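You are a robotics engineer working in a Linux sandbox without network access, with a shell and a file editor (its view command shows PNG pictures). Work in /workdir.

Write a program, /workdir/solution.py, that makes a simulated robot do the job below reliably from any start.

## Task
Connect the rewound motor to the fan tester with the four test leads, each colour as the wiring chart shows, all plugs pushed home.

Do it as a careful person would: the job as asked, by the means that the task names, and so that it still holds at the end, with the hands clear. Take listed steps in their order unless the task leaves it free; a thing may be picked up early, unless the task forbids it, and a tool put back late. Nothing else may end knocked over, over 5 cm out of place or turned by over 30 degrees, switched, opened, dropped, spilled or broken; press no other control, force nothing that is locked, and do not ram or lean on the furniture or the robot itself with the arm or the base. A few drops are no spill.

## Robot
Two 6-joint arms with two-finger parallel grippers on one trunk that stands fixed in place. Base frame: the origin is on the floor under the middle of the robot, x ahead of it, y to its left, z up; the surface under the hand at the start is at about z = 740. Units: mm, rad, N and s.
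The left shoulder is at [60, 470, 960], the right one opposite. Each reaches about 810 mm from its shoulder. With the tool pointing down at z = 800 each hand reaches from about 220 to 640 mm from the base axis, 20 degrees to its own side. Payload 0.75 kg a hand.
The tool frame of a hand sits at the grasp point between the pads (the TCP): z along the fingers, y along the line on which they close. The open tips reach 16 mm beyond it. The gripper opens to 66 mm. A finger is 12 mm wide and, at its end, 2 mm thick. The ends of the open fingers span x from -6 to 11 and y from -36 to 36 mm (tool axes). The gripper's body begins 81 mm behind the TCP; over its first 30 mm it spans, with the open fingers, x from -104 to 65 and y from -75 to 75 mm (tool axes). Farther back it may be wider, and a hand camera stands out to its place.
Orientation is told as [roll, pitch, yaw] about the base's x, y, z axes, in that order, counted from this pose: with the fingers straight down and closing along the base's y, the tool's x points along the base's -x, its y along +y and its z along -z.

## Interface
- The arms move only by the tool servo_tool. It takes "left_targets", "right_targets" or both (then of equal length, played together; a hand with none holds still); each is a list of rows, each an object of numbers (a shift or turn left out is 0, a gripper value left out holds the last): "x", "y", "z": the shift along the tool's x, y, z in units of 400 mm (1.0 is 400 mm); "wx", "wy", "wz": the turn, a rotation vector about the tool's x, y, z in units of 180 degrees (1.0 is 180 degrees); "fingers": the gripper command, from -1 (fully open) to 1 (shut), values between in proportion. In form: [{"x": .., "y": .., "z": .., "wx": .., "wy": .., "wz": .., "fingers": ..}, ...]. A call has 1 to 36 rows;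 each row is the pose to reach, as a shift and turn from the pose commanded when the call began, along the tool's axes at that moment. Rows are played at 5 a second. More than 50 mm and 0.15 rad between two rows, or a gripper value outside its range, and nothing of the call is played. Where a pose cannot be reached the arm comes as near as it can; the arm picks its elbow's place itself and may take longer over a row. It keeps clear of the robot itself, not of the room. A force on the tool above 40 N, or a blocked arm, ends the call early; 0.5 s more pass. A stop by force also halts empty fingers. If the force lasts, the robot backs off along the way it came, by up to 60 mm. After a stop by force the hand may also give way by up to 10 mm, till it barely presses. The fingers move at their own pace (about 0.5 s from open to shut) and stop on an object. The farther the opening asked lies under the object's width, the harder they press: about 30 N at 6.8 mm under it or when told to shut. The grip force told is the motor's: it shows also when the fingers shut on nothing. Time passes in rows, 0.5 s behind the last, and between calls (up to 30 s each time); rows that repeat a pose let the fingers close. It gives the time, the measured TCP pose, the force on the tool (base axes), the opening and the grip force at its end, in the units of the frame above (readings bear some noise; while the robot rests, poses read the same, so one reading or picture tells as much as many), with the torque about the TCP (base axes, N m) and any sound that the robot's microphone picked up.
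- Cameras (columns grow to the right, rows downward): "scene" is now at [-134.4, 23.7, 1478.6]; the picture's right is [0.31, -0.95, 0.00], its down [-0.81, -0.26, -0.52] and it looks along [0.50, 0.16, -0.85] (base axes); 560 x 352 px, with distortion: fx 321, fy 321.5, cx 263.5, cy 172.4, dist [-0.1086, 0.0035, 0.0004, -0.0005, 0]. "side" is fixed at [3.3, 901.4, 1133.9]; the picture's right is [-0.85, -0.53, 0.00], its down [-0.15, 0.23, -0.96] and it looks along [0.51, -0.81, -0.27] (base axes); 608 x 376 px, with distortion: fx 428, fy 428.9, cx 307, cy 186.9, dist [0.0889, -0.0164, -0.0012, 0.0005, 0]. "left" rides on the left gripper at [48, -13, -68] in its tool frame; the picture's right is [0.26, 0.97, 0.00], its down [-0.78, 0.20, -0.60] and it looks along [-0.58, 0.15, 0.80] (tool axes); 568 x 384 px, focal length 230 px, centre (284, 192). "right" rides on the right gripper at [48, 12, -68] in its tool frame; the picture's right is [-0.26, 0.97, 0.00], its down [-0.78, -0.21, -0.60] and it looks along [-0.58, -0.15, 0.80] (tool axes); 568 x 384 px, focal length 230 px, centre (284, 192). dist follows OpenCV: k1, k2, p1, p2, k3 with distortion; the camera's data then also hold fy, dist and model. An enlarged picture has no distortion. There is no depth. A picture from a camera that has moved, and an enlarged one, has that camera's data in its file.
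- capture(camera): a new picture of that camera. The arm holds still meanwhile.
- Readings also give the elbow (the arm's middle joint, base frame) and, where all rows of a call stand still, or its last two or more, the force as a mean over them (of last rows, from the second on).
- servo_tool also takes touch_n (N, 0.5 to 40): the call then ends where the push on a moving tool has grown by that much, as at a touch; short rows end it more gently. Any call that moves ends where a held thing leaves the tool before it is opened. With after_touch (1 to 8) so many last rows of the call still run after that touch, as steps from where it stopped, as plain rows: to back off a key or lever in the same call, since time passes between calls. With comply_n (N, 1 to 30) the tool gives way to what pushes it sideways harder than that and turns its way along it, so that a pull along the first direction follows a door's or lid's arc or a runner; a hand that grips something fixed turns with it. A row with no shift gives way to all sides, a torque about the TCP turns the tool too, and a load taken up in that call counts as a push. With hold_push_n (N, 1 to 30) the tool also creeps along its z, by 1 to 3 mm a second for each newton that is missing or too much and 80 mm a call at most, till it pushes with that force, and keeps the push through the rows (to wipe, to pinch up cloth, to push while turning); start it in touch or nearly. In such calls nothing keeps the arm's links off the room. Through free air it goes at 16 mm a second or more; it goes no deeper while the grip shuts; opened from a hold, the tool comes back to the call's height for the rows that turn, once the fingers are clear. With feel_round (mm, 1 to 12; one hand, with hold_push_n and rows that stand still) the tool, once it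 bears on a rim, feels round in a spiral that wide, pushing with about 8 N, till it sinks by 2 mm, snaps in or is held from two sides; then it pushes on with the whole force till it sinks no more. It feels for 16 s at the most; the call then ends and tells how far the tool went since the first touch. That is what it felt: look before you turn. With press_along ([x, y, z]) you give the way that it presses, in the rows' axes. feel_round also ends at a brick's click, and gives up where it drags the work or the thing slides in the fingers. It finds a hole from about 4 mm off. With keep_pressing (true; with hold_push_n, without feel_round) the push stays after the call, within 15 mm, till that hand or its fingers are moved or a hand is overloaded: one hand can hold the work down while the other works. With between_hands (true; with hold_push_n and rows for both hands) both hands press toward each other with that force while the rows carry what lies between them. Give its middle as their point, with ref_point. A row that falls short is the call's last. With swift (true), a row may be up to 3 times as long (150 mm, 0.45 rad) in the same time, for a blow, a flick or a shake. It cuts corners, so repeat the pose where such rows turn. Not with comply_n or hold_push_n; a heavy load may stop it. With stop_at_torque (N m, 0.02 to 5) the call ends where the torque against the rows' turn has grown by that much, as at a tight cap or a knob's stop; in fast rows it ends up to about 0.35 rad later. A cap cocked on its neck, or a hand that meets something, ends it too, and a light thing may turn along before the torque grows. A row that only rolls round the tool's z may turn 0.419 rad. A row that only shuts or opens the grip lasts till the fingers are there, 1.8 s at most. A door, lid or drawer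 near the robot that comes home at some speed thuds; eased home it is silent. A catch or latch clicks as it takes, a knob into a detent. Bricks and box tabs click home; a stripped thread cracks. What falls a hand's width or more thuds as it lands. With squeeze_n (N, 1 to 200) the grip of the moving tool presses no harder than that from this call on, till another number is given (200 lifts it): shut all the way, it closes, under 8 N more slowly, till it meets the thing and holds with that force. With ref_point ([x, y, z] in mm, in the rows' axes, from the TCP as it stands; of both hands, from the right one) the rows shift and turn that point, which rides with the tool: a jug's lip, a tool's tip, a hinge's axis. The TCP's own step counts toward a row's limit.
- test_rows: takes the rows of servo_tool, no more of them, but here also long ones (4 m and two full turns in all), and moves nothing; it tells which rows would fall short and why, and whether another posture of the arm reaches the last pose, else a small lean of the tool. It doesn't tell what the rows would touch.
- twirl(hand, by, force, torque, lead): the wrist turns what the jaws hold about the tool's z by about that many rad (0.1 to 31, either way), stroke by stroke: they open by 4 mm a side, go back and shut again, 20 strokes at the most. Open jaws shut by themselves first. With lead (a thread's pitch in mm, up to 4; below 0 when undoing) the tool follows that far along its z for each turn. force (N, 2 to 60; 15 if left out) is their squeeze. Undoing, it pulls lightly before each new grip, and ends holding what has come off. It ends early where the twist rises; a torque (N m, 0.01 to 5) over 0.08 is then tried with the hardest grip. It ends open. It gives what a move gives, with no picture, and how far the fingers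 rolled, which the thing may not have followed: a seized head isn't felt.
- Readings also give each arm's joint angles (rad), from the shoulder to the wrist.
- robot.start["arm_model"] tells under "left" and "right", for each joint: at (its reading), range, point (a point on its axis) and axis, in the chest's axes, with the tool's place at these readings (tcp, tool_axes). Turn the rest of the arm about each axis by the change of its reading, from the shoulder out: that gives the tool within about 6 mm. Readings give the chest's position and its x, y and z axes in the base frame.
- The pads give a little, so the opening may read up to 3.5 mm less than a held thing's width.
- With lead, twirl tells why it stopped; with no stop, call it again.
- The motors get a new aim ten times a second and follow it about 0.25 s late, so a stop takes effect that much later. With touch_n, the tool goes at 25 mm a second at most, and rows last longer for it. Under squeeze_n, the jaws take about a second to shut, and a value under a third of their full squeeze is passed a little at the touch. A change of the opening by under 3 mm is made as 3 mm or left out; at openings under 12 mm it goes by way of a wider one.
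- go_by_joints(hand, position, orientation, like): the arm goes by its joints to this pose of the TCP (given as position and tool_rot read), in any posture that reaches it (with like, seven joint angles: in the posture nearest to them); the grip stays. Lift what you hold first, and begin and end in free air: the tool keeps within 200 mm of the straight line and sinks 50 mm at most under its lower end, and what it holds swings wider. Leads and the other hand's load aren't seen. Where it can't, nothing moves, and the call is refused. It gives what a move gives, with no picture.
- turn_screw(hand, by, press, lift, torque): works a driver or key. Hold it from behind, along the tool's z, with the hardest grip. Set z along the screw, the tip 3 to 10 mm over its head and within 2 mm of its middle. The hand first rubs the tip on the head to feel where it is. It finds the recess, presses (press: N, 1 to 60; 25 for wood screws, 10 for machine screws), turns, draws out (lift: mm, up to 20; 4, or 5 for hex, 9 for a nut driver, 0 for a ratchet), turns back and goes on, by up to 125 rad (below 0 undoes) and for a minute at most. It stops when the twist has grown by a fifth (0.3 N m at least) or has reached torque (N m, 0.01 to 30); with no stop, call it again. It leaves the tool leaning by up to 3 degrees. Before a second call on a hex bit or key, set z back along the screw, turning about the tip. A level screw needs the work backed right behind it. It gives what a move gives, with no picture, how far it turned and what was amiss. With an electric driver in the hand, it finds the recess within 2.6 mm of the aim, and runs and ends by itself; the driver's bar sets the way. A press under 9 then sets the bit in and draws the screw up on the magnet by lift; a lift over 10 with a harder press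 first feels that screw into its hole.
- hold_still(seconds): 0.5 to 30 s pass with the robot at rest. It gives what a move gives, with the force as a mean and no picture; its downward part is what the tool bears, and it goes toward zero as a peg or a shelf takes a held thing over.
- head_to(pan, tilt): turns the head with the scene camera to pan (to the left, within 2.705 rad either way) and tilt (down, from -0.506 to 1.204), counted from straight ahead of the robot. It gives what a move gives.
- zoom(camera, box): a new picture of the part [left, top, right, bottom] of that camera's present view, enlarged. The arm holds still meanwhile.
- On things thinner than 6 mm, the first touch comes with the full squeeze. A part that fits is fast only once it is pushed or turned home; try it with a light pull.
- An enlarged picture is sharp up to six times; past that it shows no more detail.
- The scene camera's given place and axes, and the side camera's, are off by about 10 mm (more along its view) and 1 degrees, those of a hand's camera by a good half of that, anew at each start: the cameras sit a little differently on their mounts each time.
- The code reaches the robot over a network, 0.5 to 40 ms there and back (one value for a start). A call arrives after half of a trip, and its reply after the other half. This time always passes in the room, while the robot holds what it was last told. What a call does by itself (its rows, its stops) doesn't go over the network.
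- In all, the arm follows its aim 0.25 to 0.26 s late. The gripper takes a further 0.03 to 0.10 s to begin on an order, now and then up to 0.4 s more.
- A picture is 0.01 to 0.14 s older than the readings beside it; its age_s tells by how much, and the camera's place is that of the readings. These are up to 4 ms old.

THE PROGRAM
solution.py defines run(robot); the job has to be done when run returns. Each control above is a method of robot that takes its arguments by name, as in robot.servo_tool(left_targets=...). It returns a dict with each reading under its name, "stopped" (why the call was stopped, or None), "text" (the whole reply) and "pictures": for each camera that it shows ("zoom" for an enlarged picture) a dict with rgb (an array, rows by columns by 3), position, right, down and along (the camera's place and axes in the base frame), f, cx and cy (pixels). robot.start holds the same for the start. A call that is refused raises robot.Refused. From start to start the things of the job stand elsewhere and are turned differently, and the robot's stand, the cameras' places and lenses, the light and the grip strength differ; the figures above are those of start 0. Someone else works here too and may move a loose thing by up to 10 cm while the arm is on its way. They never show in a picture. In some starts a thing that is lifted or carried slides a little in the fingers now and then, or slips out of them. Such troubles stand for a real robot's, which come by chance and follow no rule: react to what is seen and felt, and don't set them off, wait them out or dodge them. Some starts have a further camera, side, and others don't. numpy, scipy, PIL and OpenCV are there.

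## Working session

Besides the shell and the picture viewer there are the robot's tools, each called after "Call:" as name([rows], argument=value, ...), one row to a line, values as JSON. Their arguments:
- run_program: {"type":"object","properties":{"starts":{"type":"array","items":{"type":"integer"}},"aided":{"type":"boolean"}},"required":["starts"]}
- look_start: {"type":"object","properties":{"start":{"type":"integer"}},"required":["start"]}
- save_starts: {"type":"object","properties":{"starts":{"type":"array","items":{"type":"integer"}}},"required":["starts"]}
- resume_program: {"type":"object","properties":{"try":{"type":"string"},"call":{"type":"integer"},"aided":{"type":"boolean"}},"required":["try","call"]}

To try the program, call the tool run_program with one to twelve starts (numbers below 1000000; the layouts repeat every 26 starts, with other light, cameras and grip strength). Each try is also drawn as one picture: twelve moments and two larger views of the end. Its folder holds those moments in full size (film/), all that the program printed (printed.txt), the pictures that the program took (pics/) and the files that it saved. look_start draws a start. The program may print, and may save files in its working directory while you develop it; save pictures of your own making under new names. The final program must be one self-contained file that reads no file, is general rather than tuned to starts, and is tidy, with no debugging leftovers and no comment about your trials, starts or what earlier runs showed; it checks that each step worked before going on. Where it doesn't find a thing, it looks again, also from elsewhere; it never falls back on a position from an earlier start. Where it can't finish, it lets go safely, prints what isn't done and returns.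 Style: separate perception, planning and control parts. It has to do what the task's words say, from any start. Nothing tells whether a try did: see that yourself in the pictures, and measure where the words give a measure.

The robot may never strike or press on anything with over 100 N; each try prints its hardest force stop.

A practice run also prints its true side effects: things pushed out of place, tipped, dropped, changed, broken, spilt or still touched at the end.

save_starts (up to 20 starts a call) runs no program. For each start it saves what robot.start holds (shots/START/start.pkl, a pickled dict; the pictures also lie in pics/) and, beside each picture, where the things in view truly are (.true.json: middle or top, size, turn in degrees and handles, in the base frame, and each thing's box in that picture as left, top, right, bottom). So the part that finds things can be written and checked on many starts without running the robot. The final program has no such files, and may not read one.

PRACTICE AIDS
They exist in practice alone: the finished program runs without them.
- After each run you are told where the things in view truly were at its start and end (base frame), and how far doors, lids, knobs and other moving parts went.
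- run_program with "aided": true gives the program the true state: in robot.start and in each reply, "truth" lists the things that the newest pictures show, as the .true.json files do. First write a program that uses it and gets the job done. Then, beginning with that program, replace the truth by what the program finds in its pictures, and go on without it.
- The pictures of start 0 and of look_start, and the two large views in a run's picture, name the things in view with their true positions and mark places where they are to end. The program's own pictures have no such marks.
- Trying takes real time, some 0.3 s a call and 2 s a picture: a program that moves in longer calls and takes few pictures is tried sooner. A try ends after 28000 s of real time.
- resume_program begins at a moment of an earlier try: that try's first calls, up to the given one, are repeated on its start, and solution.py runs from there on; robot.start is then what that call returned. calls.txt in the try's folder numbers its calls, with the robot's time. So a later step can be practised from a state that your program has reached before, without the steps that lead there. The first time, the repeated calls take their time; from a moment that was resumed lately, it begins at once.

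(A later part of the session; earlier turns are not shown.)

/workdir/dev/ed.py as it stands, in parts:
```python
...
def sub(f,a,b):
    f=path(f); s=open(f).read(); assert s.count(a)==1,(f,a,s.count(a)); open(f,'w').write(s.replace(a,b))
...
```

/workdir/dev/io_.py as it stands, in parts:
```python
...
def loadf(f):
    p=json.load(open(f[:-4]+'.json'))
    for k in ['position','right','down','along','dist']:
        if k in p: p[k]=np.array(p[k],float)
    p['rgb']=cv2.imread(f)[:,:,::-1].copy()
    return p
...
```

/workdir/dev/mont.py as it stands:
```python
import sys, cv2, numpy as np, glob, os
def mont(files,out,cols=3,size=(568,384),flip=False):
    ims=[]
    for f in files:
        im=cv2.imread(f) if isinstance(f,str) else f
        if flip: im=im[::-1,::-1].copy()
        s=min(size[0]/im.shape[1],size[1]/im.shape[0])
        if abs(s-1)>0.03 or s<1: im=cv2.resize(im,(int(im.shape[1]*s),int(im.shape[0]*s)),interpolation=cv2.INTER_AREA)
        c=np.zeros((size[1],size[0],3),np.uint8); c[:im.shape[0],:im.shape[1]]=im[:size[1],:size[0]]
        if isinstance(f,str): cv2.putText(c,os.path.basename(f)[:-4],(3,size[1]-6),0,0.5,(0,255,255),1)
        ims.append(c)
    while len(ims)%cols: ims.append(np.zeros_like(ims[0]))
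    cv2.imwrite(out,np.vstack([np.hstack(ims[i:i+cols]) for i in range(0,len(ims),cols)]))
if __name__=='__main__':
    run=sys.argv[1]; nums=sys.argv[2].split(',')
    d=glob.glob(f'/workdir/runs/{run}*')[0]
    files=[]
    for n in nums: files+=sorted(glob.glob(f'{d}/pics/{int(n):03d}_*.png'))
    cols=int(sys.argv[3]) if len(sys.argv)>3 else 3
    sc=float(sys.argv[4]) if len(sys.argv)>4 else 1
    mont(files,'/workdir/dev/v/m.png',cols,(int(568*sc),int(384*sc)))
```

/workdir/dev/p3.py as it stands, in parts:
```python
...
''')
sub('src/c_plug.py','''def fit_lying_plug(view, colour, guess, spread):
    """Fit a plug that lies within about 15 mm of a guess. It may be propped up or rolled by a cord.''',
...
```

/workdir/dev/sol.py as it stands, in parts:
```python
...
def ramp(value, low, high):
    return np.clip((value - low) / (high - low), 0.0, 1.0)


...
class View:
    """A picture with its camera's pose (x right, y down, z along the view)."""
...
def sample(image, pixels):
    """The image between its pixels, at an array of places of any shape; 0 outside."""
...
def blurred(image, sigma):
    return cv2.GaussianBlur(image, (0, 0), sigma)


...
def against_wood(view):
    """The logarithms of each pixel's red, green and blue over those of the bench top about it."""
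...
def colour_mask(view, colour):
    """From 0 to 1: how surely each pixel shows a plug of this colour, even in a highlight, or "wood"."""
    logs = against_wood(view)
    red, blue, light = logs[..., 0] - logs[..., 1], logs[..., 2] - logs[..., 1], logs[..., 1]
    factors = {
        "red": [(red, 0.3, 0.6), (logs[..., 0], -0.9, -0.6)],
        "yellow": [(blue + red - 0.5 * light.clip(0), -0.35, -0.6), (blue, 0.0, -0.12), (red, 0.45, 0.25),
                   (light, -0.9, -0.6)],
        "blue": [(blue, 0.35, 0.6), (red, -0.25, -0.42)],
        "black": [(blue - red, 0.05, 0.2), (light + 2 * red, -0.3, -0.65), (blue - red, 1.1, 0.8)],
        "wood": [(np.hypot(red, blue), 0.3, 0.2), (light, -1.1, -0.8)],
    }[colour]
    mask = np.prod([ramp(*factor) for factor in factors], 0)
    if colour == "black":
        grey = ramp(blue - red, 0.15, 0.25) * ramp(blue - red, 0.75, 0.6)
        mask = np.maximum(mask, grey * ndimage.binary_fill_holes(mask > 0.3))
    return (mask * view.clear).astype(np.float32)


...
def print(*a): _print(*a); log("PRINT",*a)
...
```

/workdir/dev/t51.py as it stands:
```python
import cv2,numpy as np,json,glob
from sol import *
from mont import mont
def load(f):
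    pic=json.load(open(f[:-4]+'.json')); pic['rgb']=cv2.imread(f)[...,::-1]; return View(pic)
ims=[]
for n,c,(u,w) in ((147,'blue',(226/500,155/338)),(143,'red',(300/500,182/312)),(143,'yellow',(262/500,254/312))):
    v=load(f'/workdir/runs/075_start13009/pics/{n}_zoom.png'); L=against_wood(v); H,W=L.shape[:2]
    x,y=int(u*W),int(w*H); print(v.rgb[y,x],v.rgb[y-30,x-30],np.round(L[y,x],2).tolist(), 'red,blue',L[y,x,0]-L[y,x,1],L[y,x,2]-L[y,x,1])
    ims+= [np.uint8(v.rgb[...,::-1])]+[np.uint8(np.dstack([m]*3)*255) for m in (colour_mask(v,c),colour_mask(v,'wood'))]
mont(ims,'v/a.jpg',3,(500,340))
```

```bash
cd /workdir/dev; cat src/d_panel.py src/e_chart.py src/h_kin.py
```

```text
# =================================================================================================
# Perception: socket panels
# =================================================================================================

@dataclass
class Panel:
    """An instrument's socket panel: its pose, its print, and the colours plugged in, by socket.

    proud holds the sockets whose plugs have not snapped home yet.
    """
    name: str
    pose: Pose
    pattern: np.ndarray
    words: np.ndarray
    plugs: dict = field(default_factory=dict)
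    proud: set = field(default_factory=set)


def facing(face, socket, roll, gap, above=0.0):
    """The pose of a plug that points at a socket with its tip this gap before a panel's face."""
    return face @ Pose((-PIN_TIP - gap, SOCKET_Y[socket], above), turn("x", roll))


def hide_standing_plugs(view, face, sockets):
    for socket in sockets:
        view.hide(face @ grid((-44, 0), SOCKET_Y[socket] + np.array((-8, 8)), (-8, 8)), 0.5)


def shows_plug(view, face, socket, colour):
    """Whether a plug of this colour stands in the socket."""
    top = facing(face, socket, 0.0, -PIN_LENGTH) @ grid(np.arange(-12, 13, 3), (-3, 0, 3), (BODY_WIDTH / 2,))
    log("inspect", colour, view.warp(colour_mask(view, colour), top).mean())  #DBG
    return view.warp(colour_mask(view, colour), top).mean() > 0.3


def circle(radius, count):
    """Points of a circle on a panel's face, about its origin."""
    angle = np.linspace(0, 2 * np.pi, count, endpoint=False)
    return radius * np.stack([0 * angle, np.cos(angle), np.sin(angle)], 1)


def find_socket_rows(view, centre, extent):
    """Rows of four sockets (dark holes amid even, light rings) near a place, as (score, pose)."""
    light = np.log(blurred(view.rgb[..., 0], 0.7) + 4)
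    xs, ys = (np.arange(c - e, c + e, 1.0) for c, e in zip(centre, extent))
    places = grid(xs, ys, (SOCKET_Z,)).reshape(len(xs), len(ys), 3)
    ring = np.stack([view.warp(light, places + point) for point in circle(6.5, 10)])
    holes = np.clip(2 * ring.min(0) - ring.max(0) - view.warp(light, places), 0, 0.5)
    holes = ndimage.maximum_filter(holes * (view.warp(view.clear, places) > 0.9), 3)
    headings = np.arange(-50, 50.1, 1.0) * DEG
    scores = np.zeros((len(headings),) + holes.shape, np.float32)
    for score, heading in zip(scores, headings):
        for y in SOCKET_Y:
            shift = np.array([[1, 0, -y * np.cos(heading)], [0, 1, y * np.sin(heading)]])
            score += cv2.warpAffine(holes, shift, holes.shape[::-1]) / 2
    scores, rows = ndimage.uniform_filter(scores, 3), []
    for _ in range(2):
        angle, i, j = np.unravel_index(scores.argmax(), scores.shape)
        rows.append((scores[angle, i, j], level_pose(*places[i, j], headings[angle])))
        scores[:, np.linalg.norm(places - places[i, j], axis=2) < 170] = 0
    return best_apart(rows, 0.8)


def face_points(ys, zs):
    """Points of a panel's face as the rows and columns of a picture taken from the front."""
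    return np.stack(np.broadcast_arrays(0.0, ys[None, ::-1], zs[::-1, None]), -1)


def face_pattern(view, pose, margin=(0, 0)):
    """The print about the sockets, 1 mm a pixel and freed of shading, and where it can be seen."""
    aside, up = margin
    pixels = view.project(pose @ face_points(np.arange(-95.0 - aside, 96 + aside), np.arange(-15.0 - up, 33 + up)))
    seen = (sample(view.clear, pixels) > 0.9).astype(np.float32)
    light = np.sqrt(sample(view.rgb[..., 0], pixels)) * seen
    fine, coarse = (blurred(light, sigma) / (blurred(seen, sigma) + 1e-3) for sigma in (1.2, 5.0))
    return (fine - coarse) * seen, seen


def match_face(view, panel, guess, reach):
    """Where a panel's print shows within reach (aside, up) of a guess, or nearer or farther: (correlation, pose)."""
    pattern, weight = panel.pattern.copy(), np.ones_like(panel.pattern)
    for socket in panel.plugs:
        column = int(95 - SOCKET_Y[socket])
        pattern[22:, column - 16:column + 17] = weight[22:, column - 16:column + 17] = 0

    def best_at(depth, roll):
        pose = guess @ Pose((-depth * (guess.inverse @ view.camera.position)[0], 0, 0), turn("x", roll * DEG))
        image, seen = face_pattern(view, pose, reach)
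        product, shown, power = (cv2.matchTemplate(first, second, cv2.TM_CCORR) for first, second in (
            (image, pattern), (seen, pattern ** 2), (image ** 2, weight)))
        scores = product / np.sqrt(np.maximum(shown, 0.5 * (pattern ** 2).sum()) * np.maximum(power, 1.0))
        row, column = np.unravel_index(scores.argmax(), scores.shape)
        return scores.max(), pose @ Pose((0, reach[0] - column, reach[1] - row)), depth, roll

    best = (0.0, guess, 0.0, 0.0)
    for depths, rolls in ((np.arange(-0.3, 0.31, 0.05), np.arange(-12, 13, 4)), ((-0.02, 0, 0.02), (-1.5, 0, 1.5))):
        best = max((best_at(*trial) for trial in grid(depths, rolls) + best[2:]), key=lambda match: match[0])
    return best[:2]


def fit_sockets(views, guess, spread, reaches, prior=None):
    """Fit a panel's pose to its rings and holes, in views taken from one camera pose."""
    lights = [blurred(view.rgb[..., 0], 0.7) for view in views]

    def outline(pose):
        edges = []
        for radius, count, sign, step in ((RING_RADIUS, 48, 1, 5.0), (HOLE_RADIUS, 20, -1, 20.0)):
            outward = np.tile(circle(1.0, count), (4, 1))
            points = radius * outward + np.repeat(grid((0,), SOCKET_Y, (0,)), count, 0)
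            for view, light in zip(views, lights):
                normals = outline_normals(view, pose, points, np.cross((1, 0, 0), outward), outward)
                edges.append(Edges(view, sign * light, points, normals, step))
        return edges

    return fit_outline(outline, guess, spread, reaches, prior)


def row_slip(view, panel, face):
    """How far aside of this pose, by whole sockets, a panel's words are read; None if none is read."""
    ranked = sorted(((socket_words(view, face @ Pose((0, slip, 0))) * panel.words).sum(1).max(), slip)
                    for slip in SOCKET_PITCH * np.arange(-2, 3))
    (second, _), (best, slip) = ranked[-2:]
    log("words", best, second, slip)  #DBG
    return slip if best > max(0.92, second + 0.06) else None


def locate_sockets(view, panel, guess):
    """A panel near a guess in a hand's view: (pose, likeness of its print, whether its words bear that out)."""
    likeness, face = match_face(view, panel, guess, (100, 44))
    for _ in range(2):
        bare = copy.copy(view)
        hide_standing_plugs(bare, face, panel.plugs)
        fit = fit_sockets([bare], face, (20, 20, 20, 0.1, 0.1, 0.1), (3, 2, 1, 1), guess)
        dbg(view, "high", ringpts(fit.pose))  #DBG
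        log("lookout", likeness, fmt(guess.step_to(fit.pose)), fit.share, fit.count)  #DBG
        face = fit.pose if fit.share > 0.4 else face
        slip = row_slip(view, panel, face)
        if not slip:
            break
        face = face @ Pose((0, slip, 0))
    return face, likeness, slip == 0


def stood_on_bench(view, face):
    """The upright pose, at the sockets' known height, that shows them where this pose does."""
    ends = view.on_plane(view.project(face @ grid((0,), SOCKET_Y[::3], (0,))), Pose((0, 0, SOCKET_Z)), 2)
    across = ends[0] - ends[1]
    return level_pose(*ends.mean(0)[:2], SOCKET_Z, np.arctan2(-across[0], across[1]))


def fit_upright(view, guess):
    """Fit the pose of a panel that stands on the bench to a view from afar."""
    return stood_on_bench(view, fit_sockets([view], guess, (3, 3, 0.3, 0.003, 0.003, 0.05), (2, 1, 1)).pose)


def follow_panel(view, panel):
    """A panel's pose in a view from afar. It is the old one unless the words show it elsewhere."""
    for swing in (0, 15, -15, 28, -28):
        likeness, face = match_face(view, panel, panel.pose @ Pose(axes=turn("z", swing * DEG)), (115, 50))
        face = stood_on_bench(view, face)
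        moved = panel.pose.step_to(face)
        log("track", panel.name, swing, likeness, fmt(moved))  #DBG
        if likeness > 0.45 and np.linalg.norm(moved[:3]) < 4 and abs(moved[5]) < 2 * DEG:
            break
        if likeness > 0.55:
            bare = copy.copy(view)
            hide_standing_plugs(bare, face, panel.plugs)
            face = fit_upright(bare, face)
            slip = row_slip(view, panel, face)
            if slip is not None:
                return face @ Pose((0, slip, 0))
    return panel.pose


def describe_panel(view, face):
    """The panel at this pose. The motor's is dark and the tester's light."""
    ring, ground = (np.median(view.warp(view.rgb[..., 1], face @ circle(radius, 12) + face.axes[:, 1] * 23))
                    for radius in (6.5, 15.0))
    name = "motor" if ground < 0.5 * ring else "tester"
    return Panel(name, face, face_pattern(view, face)[0], socket_words(view, face))

# =================================================================================================
# Perception: the wiring chart
# =================================================================================================

def ink_colour(passed):
    """The name of an ink that lets this share of the paper's red, green and blue through."""
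    red, green, blue = passed
    if max(passed) - min(passed) < 0.15:
        return "black"
    return "blue" if blue > red else "yellow" if green - blue > red - green else "red"


def find_chart_bars(view, middle):
    """The chart's coloured bars about an upright plane through a point, or None.

    Returns each colour's left and right end in that plane, which need not be the board's own.
    """
    plane = Pose(middle) @ face_points(np.arange(-560.0, 561), np.arange(-200.0, 261))
    image = blurred(view.warp(view.rgb, plane), 0.8)
    paper = cv2.morphologyEx(image, cv2.MORPH_CLOSE, np.ones((45, 1))) + 1
    passed = image / paper
    ink = (passed.min(2) < 0.68) & (paper.min(2) > 0.6 * paper.max(2)) & (paper.min(2) > 60)
    labels, _ = ndimage.label(ndimage.binary_opening(ink, np.ones((5, 21))))
    bars = {colour: [] for colour in COLOURS}
    for index, (_, span) in enumerate(ndimage.find_objects(labels), 1):
        if 130 < span.stop - span.start < 300:
            rows, columns = np.nonzero(labels == index)
            line = np.polyfit(columns, rows, 1)
            if np.std(rows - np.polyval(line, columns)) < 4.5:
                ends = [plane[0, x] - (0, 0, np.polyval(line, x)) for x in (span.start, span.stop - 1)]
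                bars[ink_colour(np.median(passed[rows, columns], 0))].append(np.array(ends))

    def unevenness(stack):
        steps = np.diff(sorted(stack, key=lambda bar: bar[0, 2]), axis=0)
        return np.abs(steps - steps.mean(0)).max()

    stack = min(itertools.product(*bars.values()), key=unevenness, default=None)
    return dict(zip(COLOURS, stack)) if stack and unevenness(stack) < 12 else None


def word_shape(patch):
    """The word amid a patch, brought to a standard place and size."""
    ink = np.abs(patch - np.median(np.r_[patch[0], patch[-1], patch[:, 0], patch[:, -1]]))
    strength = np.percentile(ink, 97) + 1e-3
    labels, _ = ndimage.label(ink > 0.45 * strength)
    rim = np.r_[labels[0], labels[-1], labels[:, 0], labels[:, -1], 0]
    rows, columns = np.nonzero(~np.isin(labels, rim))
    if len(rows) < 20:
        return np.zeros(48 * 24)
    places = grid(np.linspace(-2.1, 2.1, 48), np.linspace(-2.0, 2.0, 24))
    places = places * (columns.std(), rows.std()) + (columns.mean(), rows.mean())
    shape = blurred(sample(ink.astype(np.float32), places).reshape(48, 24), 1.0).ravel()
    return unit(shape - shape.mean())


def chart_words(view, bars, end):
    """The shapes of the words at the left (0) or right (1) ends of the bars, in COLOURS' order."""
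    rows = sorted(COLOURS, key=lambda colour: -bars[colour][0, 2])
    ends = view.project(np.concatenate([bars[colour] for colour in rows]))
    to_picture = cv2.findHomography(grid(range(4), (0, 1)), ends)[0]
    box = grid(np.linspace(-0.345, 0.345, 48), np.linspace(-0.195, 0.195, 86)).reshape(48, 86, 2)
    boxes = [box + (rows.index(colour), 1.235 if end else -0.235) for colour in COLOURS]
    return np.array([word_shape(sample(view.rgb[..., 1], cv2.perspectiveTransform(box, to_picture)))
                     for box in boxes])


def socket_words(view, pose):
    """The shapes of the words printed above a panel's sockets."""
    patch = face_points(np.arange(-22, 22, 0.4), np.arange(11, 32, 0.4))
    return np.array([word_shape(view.warp(view.rgb[..., 1], pose @ (patch + (0, y, 0)))) for y in SOCKET_Y])


def match_words(on_chart, on_panel):
    """Each colour's socket by the likeness of the words, or None if that is in doubt."""
    likeness = on_chart @ on_panel.T
    ranked = sorted((likeness[range(4), order].sum(), order) for order in itertools.permutations(range(4)))
    (second, _), (best, order) = ranked[-2:]
    return dict(zip(COLOURS, order)) if best > 2.2 and best - second > 0.15 else None

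# =================================================================================================
# Planning: the arms' kinematics
# =================================================================================================

SHOULDERS = {side: np.array([60.0, 470.0 * sign, 960.0]) for side, sign in SIDES.items()}
UPPER_ARM, FOREARM, HAND_LENGTH = 305.8, 300.0, 200.0
JOINT_SLACK = np.array([0.008, 0.028, 0.02, 0.022, 0.012, 0.03])
JOINT_FRICTION = np.array([0.003, 0.012, 0.007, 0.0055, 0.008, 0.0045])  # as the bend that it holds
JOINT_STIFFNESS = np.array([60e3, 250e3, 270e3, 25e3, 70e3, 10e3])  # N mm to a radian

# The usual errors: of the joints' readings, of the head's view of the bench, of a panel's pose as a hand sees it.
OFFSET_SPREAD = np.array([1.4, 1.4, 1.2, 4.0, 1.5, 1.2]) * DEG
HEAD_SPREAD = 20.0
SIGHTING_SPREAD = np.array([1.5, 1.5, 1.5, 0.4 * DEG, 3 * DEG, 0.6 * DEG])


def joint_angles(side, pose):
    """Waist, upper arm's lean, elbow, forearm roll, wrist bend and wrist roll for a tool pose.

    Where the wrist lies out of reach, the arm is told as stretched toward it.
    """
    x, y, z = pose.position - HAND_LENGTH * pose.axes[:, 2] - SHOULDERS[side]
    span, waist, slope = np.linalg.norm((x, y, z)), np.arctan2(y, x), np.arctan2(np.hypot(x, y), z)
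    raised, dropped = (np.arccos(np.clip((a * a + span * span - b * b) / (2 * a * span), -1, 1))
                       for a, b in ((UPPER_ARM, FOREARM), (FOREARM, UPPER_ARM)))
    hand = turn("zy", waist, slope + dropped).T @ pose.axes
    return np.array([waist, slope - raised, raised + dropped, np.arctan2(hand[1, 2], hand[0, 2]),
                     np.arccos(np.clip(hand[2, 2], -1, 1)), np.arctan2(hand[2, 1], -hand[2, 0])])


def arm_frames(side, joints):
    """The poses of elbow, wrist and tool at these joint angles."""
    waist, lean, elbow, *hand = joints
    upper = Pose(SHOULDERS[side], turn("zy", waist, lean)) @ Pose((0, 0, UPPER_ARM), turn("y", elbow))
    wrist = upper @ Pose((0, 0, FOREARM), turn("zyz", *hand))
    return upper, wrist, wrist @ Pose((0, 0, HAND_LENGTH))


def offset_pose(side, pose, offsets):
    """Where a tool pose comes to lie when the joints are turned by these offsets."""
    joints = joint_angles(side, pose)
    return pose @ arm_frames(side, joints)[2].inverse @ arm_frames(side, joints + offsets)[2]


def jacobian(side, pose):
    """How the tool's position and its turn about the base's axes change with each joint."""
    joints = joint_angles(side, pose)
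    here = arm_frames(side, joints)[2]
    steps = np.array([here.step_to(arm_frames(side, joints + nudge)[2]) for nudge in np.eye(6) * 1e-5]) / 1e-5
    return np.r_[here.axes @ steps.T[:3], here.axes @ steps.T[3:]]


@dataclass
class Sighting:
    """A panel's pose as the head saw it and, in the tool frame, as a hand did at this reading."""
    side: str
    reading: Pose
    by_head: Pose
    by_hand: Pose


def fit_offsets(sightings):
    """The offsets of the joints' readings, by side, and the head camera's shift that make sightings agree.

    Each hand sights one panel, which the head may have put a little wrong on top of that shift.
    """
    spread = np.r_[OFFSET_SPREAD, 3, 3, 0, 0, 0, DEG]

    def unpack(values):
        offsets, errors = np.hsplit(values[2:].reshape(2, -1) * spread, 2)
        return dict(zip(SIDES, offsets)), np.r_[values[:2] * HEAD_SPREAD, 0], dict(zip(SIDES, errors))

    def misses(values):
        offsets, shift, errors = unpack(values)
        return np.concatenate([values] + [
            (offset_pose(s.side, s.reading, offsets[s.side]) @ s.by_hand).step_to(
                s.by_head.shifted(shift).stepped(errors[s.side])) / SIGHTING_SPREAD for s in sightings])

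    return unpack(least_squares(misses, np.zeros(2 + 2 * len(spread)), loss="soft_l1", f_scale=2.0).x)[:2]
```

```bash
cd /workdir/dev; cat src/i_plan.py; cat dbg.py
```

```text
# =================================================================================================
# Planning: grasps, approaches and routes
# =================================================================================================

TILTS = np.array([20, 25, 30, 15, 35]) * DEG
ROLLS = np.arange(-40, 41, 5) * DEG
SKEWS = np.array([0, -15, 15, -30, 30]) * DEG
LAYOVER_SWINGS = np.array([0, -20, 20, -45, 45, -90, 90]) * DEG
WRIGGLES = np.array([12, 7, 4]) * DEG
SOCKET_OPENING = 24.0
LAYOVER_COST, TOW_COST = 25.0, 10.0
PIN_HANDLE = 28.0


@dataclass
class Box:
    """An obstacle, by its lowest and highest corner in a pose's frame."""
    pose: Pose
    low: tuple
    high: tuple

    @property
    def corners(self):
        return self.pose @ grid(*zip(self.low, self.high))

    def distance(self, points):
        """How near the points come; below 0 if one is inside."""
        local = self.pose.inverse @ points
        beyond = np.maximum(self.low - local, local - self.high)
        return (np.linalg.norm(np.maximum(beyond, 0), axis=-1) + np.minimum(beyond.max(-1), 0)).min()


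ROBOT_DECK = Box(Pose(), (-400, -700, 0), (172, 700, 833))


def obstacles(panels, but=None):
    """The robot's deck, the instruments and the plugs in them, but for one given as (instrument, socket)."""
    boxes, foot = [ROBOT_DECK], BENCH_Z - SOCKET_Z
    for panel in panels:
        boxes += [Box(panel.pose, (near, -half, foot), (far, half, foot + top))
                  for near, far, half, top in INSTRUMENT_BLOCKS[panel.name]]
        boxes += [Box(panel.pose, (-42, SOCKET_Y[k] - 7, -7), (0, SOCKET_Y[k] + 7, 7))
                  for k in panel.plugs if (panel.name, k) != but]
    return boxes


def remoteness(plug, panels):
    """How far a plug lies from the instruments, and from where the connected leads will hang before them."""
    aprons = [Box(panel.pose, (-170, -85, -50), (0, 85, 0)) for panel in panels]
    return sum(min(box.distance(plug.position) for box in boxes) for boxes in (aprons, obstacles(panels)[1:])) / 2


def block(low, high):
    """Points that fill a box, about 14 mm apart."""
    return grid(*[np.linspace(a, b, int((b - a) / 14) + 2) for a, b in zip(low, high)])


def hand_points(side):
    """Points that fill the fingers, and the rest of a hand with its cameras, in the tool frame."""
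    fingers = [finger_corners(sign, SOCKET_OPENING, back) for sign in (1, -1) for back in range(15, 100, 14)]
    camera = Pose((48, -13 * SIDES[side], -68), turn("y", -37 * DEG))
    body = [block((-36, -76, -112), (36, 76, -81)), block((-104, -24, -140), (65, 24, -94)),
            block((-32, -32, -225), (32, 32, -112)), camera @ block((-22, -26, -28), (22, 26, 2))]
    return np.concatenate(fingers), np.concatenate(body)


HAND_POINTS = {side: hand_points(side) for side in SIDES}


def clearance(side, tool, boxes, doubt=0.0):
    """How far the hand and forearm keep from the boxes and from what lies on the bench.

    The fingers, which the camera guides, count as farther off than they are, and the rest as
    nearer by the doubt.
    """
    elbow, wrist, _ = arm_frames(side, joint_angles(side, tool))
    forearm = np.linspace(wrist.position, elbow.position, 12)
    fingers, body = (tool @ points for points in HAND_POINTS[side])
    gaps = [(box.distance(fingers) + 6, box.distance(body) - doubt, box.distance(forearm) - 35) for box in boxes]
    return min(body[:, 2].min() - BENCH_Z - 6, np.min(gaps))


def strain(side, tool):
    """0 for a pose well within the arm's joint ranges, rising to infinity at their ends."""
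    waist, lean, elbow, forearm_roll, bend, wrist_roll = joint_angles(side, tool)
    room = np.array([elbow - 0.33, 1.36 - lean, 2.8 - elbow, bend - 0.15, 2.15 - bend,
                     2.4 - abs(forearm_roll), 2.98 - abs(wrist_roll), 1.9 - abs(waist)])
    return np.inf if room.min() < 0 else (ramp(room, 0.3, 0) ** 2).sum() * 3


def risk(side, tools, boxes, doubt=0.0):
    """The cost of working at these tool poses: infinite if one can't be reached or collides."""
    cost, gap = max(strain(side, tool) for tool in tools), np.inf
    for tool in tools:
        if cost == np.inf or (gap := min(gap, clearance(side, tool, boxes, doubt))) < 5:
            return np.inf
    return cost + 8 * ramp(gap, 26, 5) ** 2


def cheapest(options):
    """Of the (cost, choice) pairs the one with the least cost; (infinity, None) if there is none."""
    return min(options, key=lambda option: option[0], default=(np.inf, None))


@dataclass
class Grasp:
    """How a hand takes a lying plug: leaning back over the cable (tilt), aside (roll), and askew.

    The fingertips come down this far ahead of the body's middle. A grasp that is towing serves
    only to draw the plug out of a tight place, by its body or by its pin.
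    """
    side: str
    tilt: float
    roll: float = 0.0
    skew: float = 0.0
    ahead: float = 0.0
    towing: bool = False

    @property
    def by_pin(self):
        return self.ahead > BODY_LENGTH / 2

    @property
    def width(self):
        """How thick the part is that the fingers close on."""
        return PIN_WIDTH if self.by_pin else BODY_WIDTH

    @property
    def opening(self):
        skew, roll = np.abs(np.sin((self.skew, self.roll)))
        return 16 + 10 * skew if self.by_pin else 23 + 16 * skew + 7 * roll

    @property
    def rise(self):
        """How much higher the middle between the open fingertips is than the lower one."""
        return self.opening / 2 * abs(np.sin(self.roll))

    @property
    def sinkage(self):
        """How far the hand can sink while the fingers close, with the lower one on the bench."""
        return self.rise * (1 - self.width / self.opening)

    @property
    def squared(self):
        """This grasp once the fingers have closed and squared the plug up."""
        return replace(self, roll=self.roll * self.by_pin, skew=np.pi * round(self.skew / np.pi))

    @property
    def held(self):
        """The held plug's pose in the tool frame."""
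        return self.squared.tool(Pose()).inverse

    def tool(self, plug, above=0.0):
        """The tool's pose with the open fingers astride the plug, or this far above that."""
        tips = (self.ahead - 1, 3 * np.sin(self.roll) * np.cos(self.skew), above - 3 + self.rise)
        lean = turn("zxy", self.skew, self.roll, -self.tilt) @ TOOL_DOWN
        return plug.level @ Pose(tips, lean) @ Pose((0, 0, -FINGER_END))

    def standoff(self, plug):
        """The tool's pose for a first look at the plug's body."""
        return replace(self, ahead=0.0).tool(plug, 15.0) @ Pose((15, 0, -116))


def plug_roll(plug):
    """How far the plug's uppermost face is rolled out of the level."""
    return wrapped(4 * np.arctan2(plug.axes[2, 1], plug.axes[2, 2])) / 4


def lookout(side, face, socket, roll):
    """The tool's pose from which its camera sees past a held plug to the row of sockets."""
    plug = facing(face, socket, roll, 40.0, 95.0).shifted(face.axes[:, 1] * SIDES[side] * 22)
    return plug @ Grasp(side, 28 * DEG).held.inverse


def overlooks(side):
    """Tool poses, in a panel's frame, from which an empty hand sees it in unlike postures; the safest first."""
    views = ((-10, 0, 0, 35, 125, 160), (-35, 35, 0, 20, 125, 160),
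             (-35, -30, -25, 45, 170, 160), (-25, 20, 0, 50, 135, 95))
    mirror = SIDES[side] * DEG
    return [Pose(axes=turn("z", mirror * round_by))
            @ Pose((-back, SIDES[side] * 20, up), turn("zxy", mirror * yaw, mirror * roll, -tilt * DEG) @ TOOL_DOWN)
            for round_by, yaw, roll, tilt, back, up in views]


@dataclass
class Approach:
    """How far a plug is rolled about its pin at the socket, and how far to each side of that when pushed."""
    roll: float
    wriggle: float


def plan_insertion(side, held, face, socket, boxes):
    """The best way to bring a plug so held into a socket: (cost, approach).

    The farther the line of the push passes from the shoulder, the less hard the arm can push.
    """
    lever = abs((face.inverse @ SHOULDERS[side])[1] - SOCKET_Y[socket])
    rolls, wriggles = grid(ROLLS, WRIGGLES).T
    costs = (rolls / (30 * DEG)) ** 2 + (WRIGGLES[0] - wriggles) / DEG + (max(lever - 450, 0) / 65) ** 2
    options = []
    for cost, roll, wriggle in sorted(zip(costs, rolls, wriggles)):
        if cost < min(cheapest(options)[0], LAYOVER_COST):
            plugs = [facing(face, socket, roll + swing, -PIN_LENGTH - 2) for swing in (-wriggle, wriggle)]
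            tools = [plug @ held.inverse for plug in (*plugs, facing(face, socket, roll, 15))]
            cost += risk(side, [*tools, lookout(side, face, socket, roll)], boxes)
            options.append((cost, Approach(roll, wriggle)))
    return cheapest(options)


def plan_grasp(plain, plug, boxes, bound=np.inf):
    """The best way to take a lying plug by rolling and skewing a plain grasp, within a bound: (cost, grasp).

    Fingers that are rolled too far would close on the body's edges, or over the pin.
    """
    rolls, skews = grid(ROLLS, SKEWS).T
    awry = np.abs(0.55 * rolls if plain.by_pin else rolls * np.cos(plain.skew) - plug_roll(plug))
    costs = (awry / (14 * DEG)) ** 2 + (rolls / (28 * DEG)) ** 2 + (skews / (14 * DEG)) ** 2
    options = []
    for cost, roll, skew in sorted(zip(np.where(awry < 21 * DEG, costs, np.inf), rolls, skews)):
        if cost < min(cheapest(options)[0], bound):
            grasp = replace(plain, roll=roll, skew=plain.skew + skew)
            tools = [grasp.tool(plug), grasp.tool(plug, 30), grasp.tool(plug, 60), grasp.standoff(plug)]
            options.append((cost + risk(grasp.side, tools, boxes, doubt=11.0), grasp))
    return cheapest(options)


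def plain_grasps(face, socket, boxes, failed=()):
    """Each hand's grasps at each tilt, with the cost of bringing a plug so held into a socket; the cheapest first.

    A grasp from which the plug has to be laid down again on its way costs LAYOVER_COST for that.
    """
    options = []
    for tilt, side in itertools.product(TILTS, SIDES):
        cost = ((tilt - TILTS[0]) / (8 * DEG)) ** 2 + 4 * sum((g.side, g.tilt) == (side, tilt) for g in failed)
        cost += min(plan_insertion(side, Grasp(side, tilt).held, face, socket, boxes)[0], LAYOVER_COST)
        options.append((cost, Grasp(side, tilt)))
    return sorted(options, key=lambda option: option[0])


def plan_connection(plug, plains, boxes, bound=np.inf):
    """The best way to take a lying plug with one of the plain grasps, if it costs less than a bound: (cost, grasp)."""
    options = [(bound, None)]
    for cost, plain in plains:
        if cost < cheapest(options)[0]:
            grasp_cost, grasp = plan_grasp(plain, plug, boxes, cheapest(options)[0] - cost)
            options.append((cost + grasp_cost, grasp))
    return cheapest(options)


def plan_tow(plug, boxes, failed=(), covered=False):
    """The best grasp, of the body or the pin and from either end, for towing a plug: (cost, grasp).

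    Fingers at the pin lean away from the body. They alone can take a plug that lies under a cord.
    """
    ways = [] if covered else [(0, tilt, skew) for tilt in (15, 35, 0) for skew in (0, 180)]
    ways += [(PIN_HANDLE, 15, 180), (PIN_HANDLE, -15, 0), (PIN_HANDLE, 30, 180), (PIN_HANDLE, -30, 0)]
    options = []
    for (ahead, tilt, skew), side in itertools.product(ways, SIDES):
        plain = Grasp(side, tilt * DEG, 0.0, skew * DEG, ahead, towing=True)
        repeats = sum(2 * (g.ahead == ahead) + 3 * ((g.side, g.tilt) == (side, plain.tilt)) for g in failed)
        cost = 2 * plain.by_pin + repeats
        if cost < cheapest(options)[0]:
            grasp_cost, grasp = plan_grasp(plain, plug, boxes)
            options.append((cost + grasp_cost, grasp))
    return cheapest(options)


def plan_regrasp(face, socket, boxes, failed=()):
    """The best way to take a plug that stands in a socket: (cost, (grasp, approach))."""
    options = []
    for tilt, side in itertools.product(TILTS, SIDES):
        cost, approach = plan_insertion(side, Grasp(side, tilt).held, face, socket, boxes)
        cost += ((tilt - TILTS[0]) / (8 * DEG)) ** 2 + 3 * sum(g.side == side for g in failed)
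        options.append((cost, (Grasp(side, tilt), approach)))
    return cheapest(options)


def plan_pickup(plug, face, socket, boxes, failed, covered=False):
    """The grasp for a lying plug, or None.

    A plug that lies too tight or under a cord, or that withstands other tries, is towed.
    """
    cost, grasp = plan_connection(plug, plain_grasps(face, socket, boxes, failed), boxes)
    excess = cost - min(plan_regrasp(face, socket, boxes)[0], LAYOVER_COST)
    if len(failed) in ((0, 1, 3) if covered else (2, 4)):
        excess = np.inf
    if excess > TOW_COST:
        tow_cost, tow = plan_tow(plug, boxes, failed, covered)
        if tow_cost + TOW_COST < excess:
            return tow
    return grasp


def plan_lift(grasp, tool, plug, boxes):
    """Tool poses that lift a plug. If there is room, its free end is first drawn out from under any cord."""
    drawn = plug.level.axes[:, 0] * (45 if grasp.by_pin else -28)
    for shifts in ([(0, 0, 8), drawn + (0, 0, 10), drawn + (0, 0, 77)], [(0, 0, 32), drawn / 2 + (0, 0, 77)]):
        path = [tool.shifted(shift) for shift in shifts]
        if risk(grasp.side, path[1:], boxes, doubt=11.0) < np.inf:
            return path
    return [tool.shifted((0, 0, 77))]


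def plan_layover(side, tool, held, plains, boxes, edge, clutter):
    """A place to lay a held plug, from where a plain grasp can take it; None if there is none.

    It is kept near, since a cord that is pushed or bent far springs back, and away from the bench's
    front edge. clutter(plug) tells from 0 to 1 how much already lies about a place.
    """
    present, places = (tool @ held).level, []
    for x, y, swing in grid(np.arange(edge + 40, 520, 20), np.arange(-260, 441, 20), LAYOVER_SWINGS):
        plug = level_pose(x, y, PLUG_Z, present.heading + swing)
        ahead, aside = present.step_to(plug)[:2]
        cost = np.hypot(max(ahead, -1.5 * ahead), aside) / 30 + abs(swing) / (20 * DEG)
        places.append((cost + 30 * ramp(x - edge, 125, 40) ** 2 + 80 * clutter(plug), plug))
    least, options = plains[0][0], []
    for cost, plug in sorted(places, key=lambda place: place[0])[:900]:
        if cost < cheapest(options)[0]:
            cost += risk(side, [plug.shifted((0, 0, above)) @ held.inverse for above in (0, 50)], boxes, doubt=15.0)
        if cost < cheapest(options)[0]:
            spare = min((cheapest(options)[0] - cost) / 2, 2 * TOW_COST)
            taking, grasp = plan_connection(plug, plains, boxes, least + spare)
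            options += [(cost + 2 * (taking - least), plug)] if grasp else []
    return cheapest(options)[1]


def joint_path(side, poses):
    """Tool poses at short steps while the joints go evenly from each of these poses to the next."""
    path = []
    for first, second in itertools.pairwise(joint_angles(side, pose) for pose in poses):
        count = int(np.abs(second - first) @ (16, 14, 10, 7, 8, 6)) + 1
        path += [arm_frames(side, joints)[2] for joints in np.linspace(first, second, count + 1)[1:]]
    return path


def plan_route(side, start, goal, boxes):
    """Tool poses that lead to a goal round the boxes, by the least detour up and toward the robot."""
    wanted = min(45.0, *(clearance(side, pose, boxes) - 2 for pose in (start, goal)))
    floor = min(start.position[2], goal.position[2], BENCH_Z + 100) - 5
    detours = grid((0, 60, 130), (0, 60, 130), (0, 60, 120))
    routes = []
    for rise, descent, back in sorted(detours, key=lambda detour: detour @ (1, 1, 1.2)):
        vias = [start.shifted((0, 0, rise)), goal.shifted((0, 0, descent))]
        if back:
            middle = joint_path(side, vias)
            vias.insert(1, middle[len(middle) // 2].shifted((-back, 0, 0)))
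        if all(strain(side, via) < np.inf or via.position.tolist() == end.position.tolist()
               for via, end in zip(vias, (start, start, goal) if back else (start, goal))):
            path = joint_path(side, [start, *vias, goal])
            lack = max(max(wanted - clearance(side, pose, boxes), floor - pose.position[2]) for pose in path)
            routes.append((lack, path))
            if lack <= 0:
                break
    return cheapest(routes)[1]

np.set_printoptions(precision=1,suppress=True,linewidth=250)
LOG=[]
def _f(x):
    if isinstance(x,(float,np.floating)): return f"{x:.2f}"
    if isinstance(x,(list,tuple)): return "("+" ".join(_f(y) for y in x)+")"
    return str(x)
def log(*a):
    with open('log.txt','a') as f: f.write(" ".join(_f(x) for x in a)+"\n")
def fmt(s): return f"{s[:3]}{s[3:]/DEG}"
N=[0]
def dbg(view,name,clouds):
    im=view.rgb.astype(np.uint8).copy()
    for pts in clouds:
        for p in np.clip(view.project(pts),-999,9999): cv2.circle(im,(int(round(p[0]*16)),int(round(p[1]*16))),8,(0,255,0),-1,shift=4)
    N[0]+=1; cv2.imwrite(f"d{N[0]:03d}_{name}.jpg",im[:,:,::-1],[cv2.IMWRITE_JPEG_QUALITY,92]); log(f"      d{N[0]:03d}_{name}") if name in('plug','near','high') else None
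def plugpts(view,pose): return [pose@convex_outline(view,pose,c,2.0)[0] for c in (PLUG_BODY,PLUG_PIN,PLUG_SLEEVE)]
def ringpts(pose): return [pose@(circle(r,n)+(0,y,0)) for y in SOCKET_Y for r,n in ((RING_RADIUS,24),(HOLE_RADIUS,8))]
_print=print
def print(*a): _print(*a); log("PRINT",*a)
CALLS=[0]
def trace(control,reply):
    CALLS[0]+=1
    for line in reply["text"].splitlines():
        if line.startswith("heard"): log("  ",line,"call",CALLS[0])
    if reply.get("stopped") and "as much as was asked" not in reply["stopped"]: log("   stopped:",reply["stopped"][:110],"call",CALLS[0])
    if control=="capture" or control=="zoom": TRUTH[0]=reply.get("truth")
TRUTH=[None]
def truth_of(*names):
    t=TRUTH[0]
    if not t: return ""
    t=t['things'] if isinstance(t,dict) else t
    return [(x['name'][:6],np.array(x['centre']),x.get('yaw')) for x in t if any(n in x['name'] for n in names)]
import pickle as _pk
def _state(job):
    P=lambda p:(p.position,p.axes)
    return dict(panels=[(p.name,P(p.pose),p.pattern,p.words,dict(p.plugs),set(p.proud)) for p in job.panels.values()],sockets=job.sockets,edge=job.edge,shift=job.head.shift,arms={s:(a.offsets,P(a.mount)) for s,a in job.arms.items()})
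def _restore(job,s):
    job.panels={n:Panel(n,Pose(*p),a,w,pl,pr) for n,p,a,w,pl,pr in s['panels']}; job.sockets=s['sockets']; job.edge=s['edge']; job.head.shift=s['shift']
    for k,(o,m) in s['arms'].items(): job.arms[k].offsets=o; job.arms[k].mount=Pose(*m)
_work=Job.work
def _saving(job):
    if job.sockets: _pk.dump(_state(job),open(f'state_{CALLS[0]}.pkl','wb'))
    return _work(job)
Job.work=_saving
```

```bash
cd /workdir/dev; python3 t51.py; cat io_.py; grep -n "lying" ../runs/075_start13009/log.txt | head -8; head -40 ../runs/075_start13009/calls.txt
```

```text
[186. 209. 255.] [246. 201. 163.] [-0.09000000357627869, 0.2199999988079071, 0.6000000238418579] red,blue -0.31141752 0.38259155
[247. 120. 114.] [212. 168. 129.] [0.12999999523162842, -0.3400000035762787, -0.14000000059604645] red,blue 0.46938434 0.19608745
[253. 250. 211.] [221. 179. 143.] [0.14000000059604645, 0.3400000035762787, 0.4099999964237213] red,blue -0.20176676 0.06557077
import json, cv2, glob, numpy as np, pickle
def load(run,n):
    d=run if '/' in str(run) else sorted(glob.glob(f'/workdir/runs/{run}*'))[0]
    f=glob.glob(f'{d}/pics/{int(n):03d}_*.png')[0]
    return loadf(f)
def loadf(f):
    p=json.load(open(f[:-4]+'.json'))
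    for k in ['position','right','down','along','dist']:
        if k in p: p[k]=np.array(p[k],float)
    p['rgb']=cv2.imread(f)[:,:,::-1].copy()
    return p
def start(s): return pickle.load(open(f'/workdir/shots/{s}/start.pkl','rb'))
def things(s):
    th={}
    for f in glob.glob(f'/workdir/shots/{s}/pics/*.true.json'):
        for t in json.load(open(f))['things']: th[(t['name'],tuple(t['centre']))]=t
    return list(th.values())
def save(name,rgb,scale=1):
    if scale!=1: rgb=cv2.resize(rgb,None,fx=scale,fy=scale,interpolation=cv2.INTER_CUBIC)
    cv2.imwrite(f'/workdir/dev/v/{name}.png',rgb[:,:,::-1] if rgb.ndim==3 else rgb)
77:lying black ((1.24 [ 307.5 -301.5] -93.50) (1.19 [303. 208.] 89.00))
78:lying blue ((1.23 [374.  174.5] 98.00) (1.22 [ 486. -335.] -72.00))
79:lying yellow ()
80:lying red ((0.89 [315. 282.] 91.50) (0.85 [ 272. -248.] -96.00))
155:lying black ((1.24 [ 307.5 -301.5] -93.50) (1.19 [303. 208.] 89.00))
156:lying blue ((1.24 [ 463.5 -271.5] -64.50))
157:lying yellow ()
158:lying red ((0.89 [315. 282.] 91.50) (0.85 [ 272. -248.] -96.00))
1 7.2 s servo_tool
2 7.2 s capture
3 12.3 s servo_tool
4 19.7 s servo_tool
5 19.7 s capture
6 24.9 s servo_tool
7 26.0 s head_to
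8 26.0 s capture
9 26.0 s zoom
10 26.7 s zoom
11 26.8 s zoom
12 27.4 s zoom
13 28.1 s zoom
14 28.2 s zoom
15 36.8 s servo_tool
16 39.5 s servo_tool
17 39.5 s zoom
18 40.3 s zoom
19 44.1 s servo_tool
20 44.1 s zoom
21 44.9 s zoom
22 53.6 s servo_tool
23 55.1 s servo_tool
24 55.1 s zoom
25 55.9 s zoom
26 64.8 s servo_tool
27 70.3 s servo_tool
28 70.3 s zoom
29 71.2 s zoom
30 80.1 s servo_tool
31 86.0 s servo_tool
32 86.1 s zoom
33 86.8 s zoom
34 95.4 s servo_tool
35 98.3 s servo_tool
36 98.3 s zoom
37 99.1 s zoom
38 103.5 s servo_tool
39 103.5 s zoom
40 104.3 s zoom
```

View /workdir/dev/v/a.jpg

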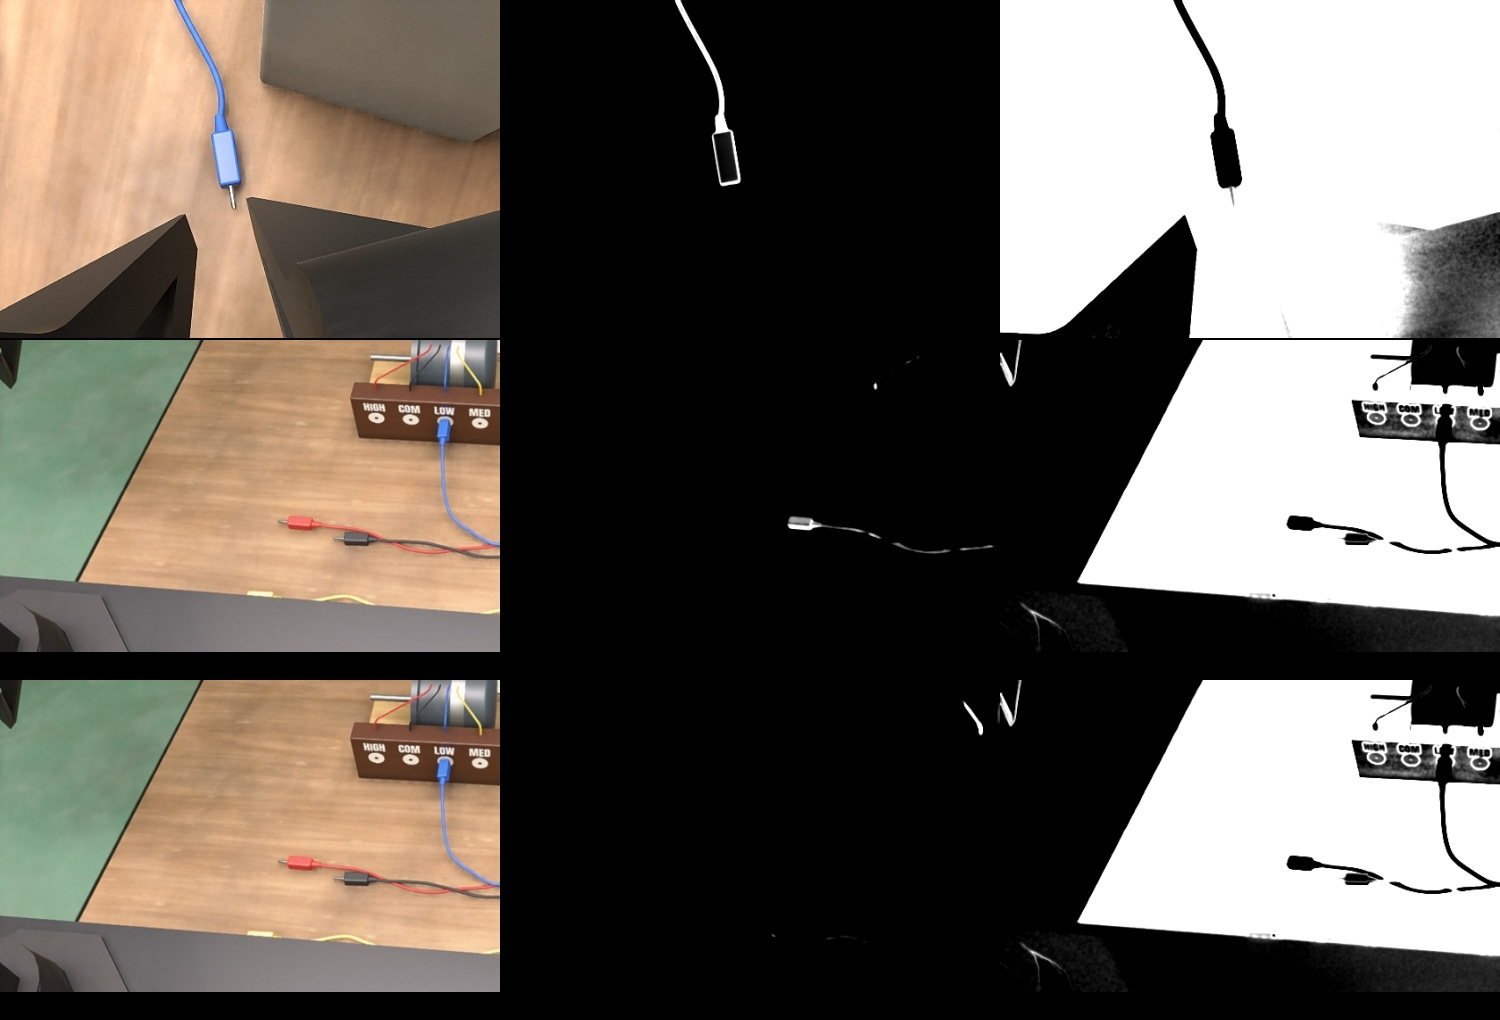

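```bash
cd /workdir/dev; cp -r src src_075; cp sol.py sol_old.py; cat ed.py; python3 - <<'E'
from ed import sub
sub('src/c_plug.py','''    """From 0 to 1: how surely each pixel shows a plug of this colour, even in a highlight, or "wood"."""
    logs = against_wood(view)
''','''    """From 0 to 1: how surely each pixel shows a plug of this colour, even in a highlight, or "wood".

    An overexposed channel of a bright plug is taken to be lighter than it reads.
    """
    logs = against_wood(view)
    if colour not in ("black", "wood"):
        logs += 0.2 * ramp(blurred(view.rgb, 0.8), 232, 250)
''')
sub('src/c_plug.py','''"blue": [(blue, 0.35, 0.6), (red, -0.25, -0.42)],''','''"blue": [(blue, 0.35, 0.6), (red - 0.5 * light.clip(0), -0.25, -0.42)],''')
E
./build.sh; python3 t51.py
cat > t52.py <<'E'
import cv2,numpy as np,json,glob,sys,pickle,random
import sol,sol_old
from io_ import loadf
from mont import mont
from multiprocessing import Pool
def one(f):
    p=loadf(f)
    if (p['rgb'].max(2)>235).mean()<0.0002: return []
    v=sol.View(p); out=[]
    for c in('red','blue','yellow'):
        a,b=sol_old.colour_mask(v,c),sol.colour_mask(v,c)
        out.append((float((b-a).clip(0).sum()),float((a-b).clip(0).sum()),float(a.sum()),f,c))
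    return out
if __name__=='__main__':
    cv2.setNumThreads(1)
    fs=[f for r in('070','071','075') for f in glob.glob(f'/workdir/runs/{r}_*/pics/*.png')]
    random.seed(1); fs=random.sample(fs,2500)
    with Pool(2) as P: R=sum(P.map(one,fs,20),[])
    pickle.dump(R,open('t52.pkl','wb')); print(len(R))
E
time python3 t52.py
```

```text
def path(f): return f if '.' in f else f'/workdir/dev/src/{f}.py'
def sub(f,a,b):
    f=path(f); s=open(f).read(); assert s.count(a)==1,(f,a,s.count(a)); open(f,'w').write(s.replace(a,b))
def between(f,a,b,new):
    f=path(f); s=open(f).read(); i=s.index(a); j=s.index(b,i) if b else len(s); open(f,'w').write(s[:i]+new+s[j:])
[186. 209. 255.] [246. 201. 163.] [-0.09000000357627869, 0.2199999988079071, 0.6000000238418579] red,blue -0.31141752 0.38259155
[247. 120. 114.] [212. 168. 129.] [0.12999999523162842, -0.3400000035762787, -0.14000000059604645] red,blue 0.46938434 0.19608745
[253. 250. 211.] [221. 179. 143.] [0.14000000059604645, 0.3400000035762787, 0.4099999964237213] red,blue -0.20176676 0.06557077
4221
real	1m14.260s
user	1m50.741s
sys	0m10.033s
```

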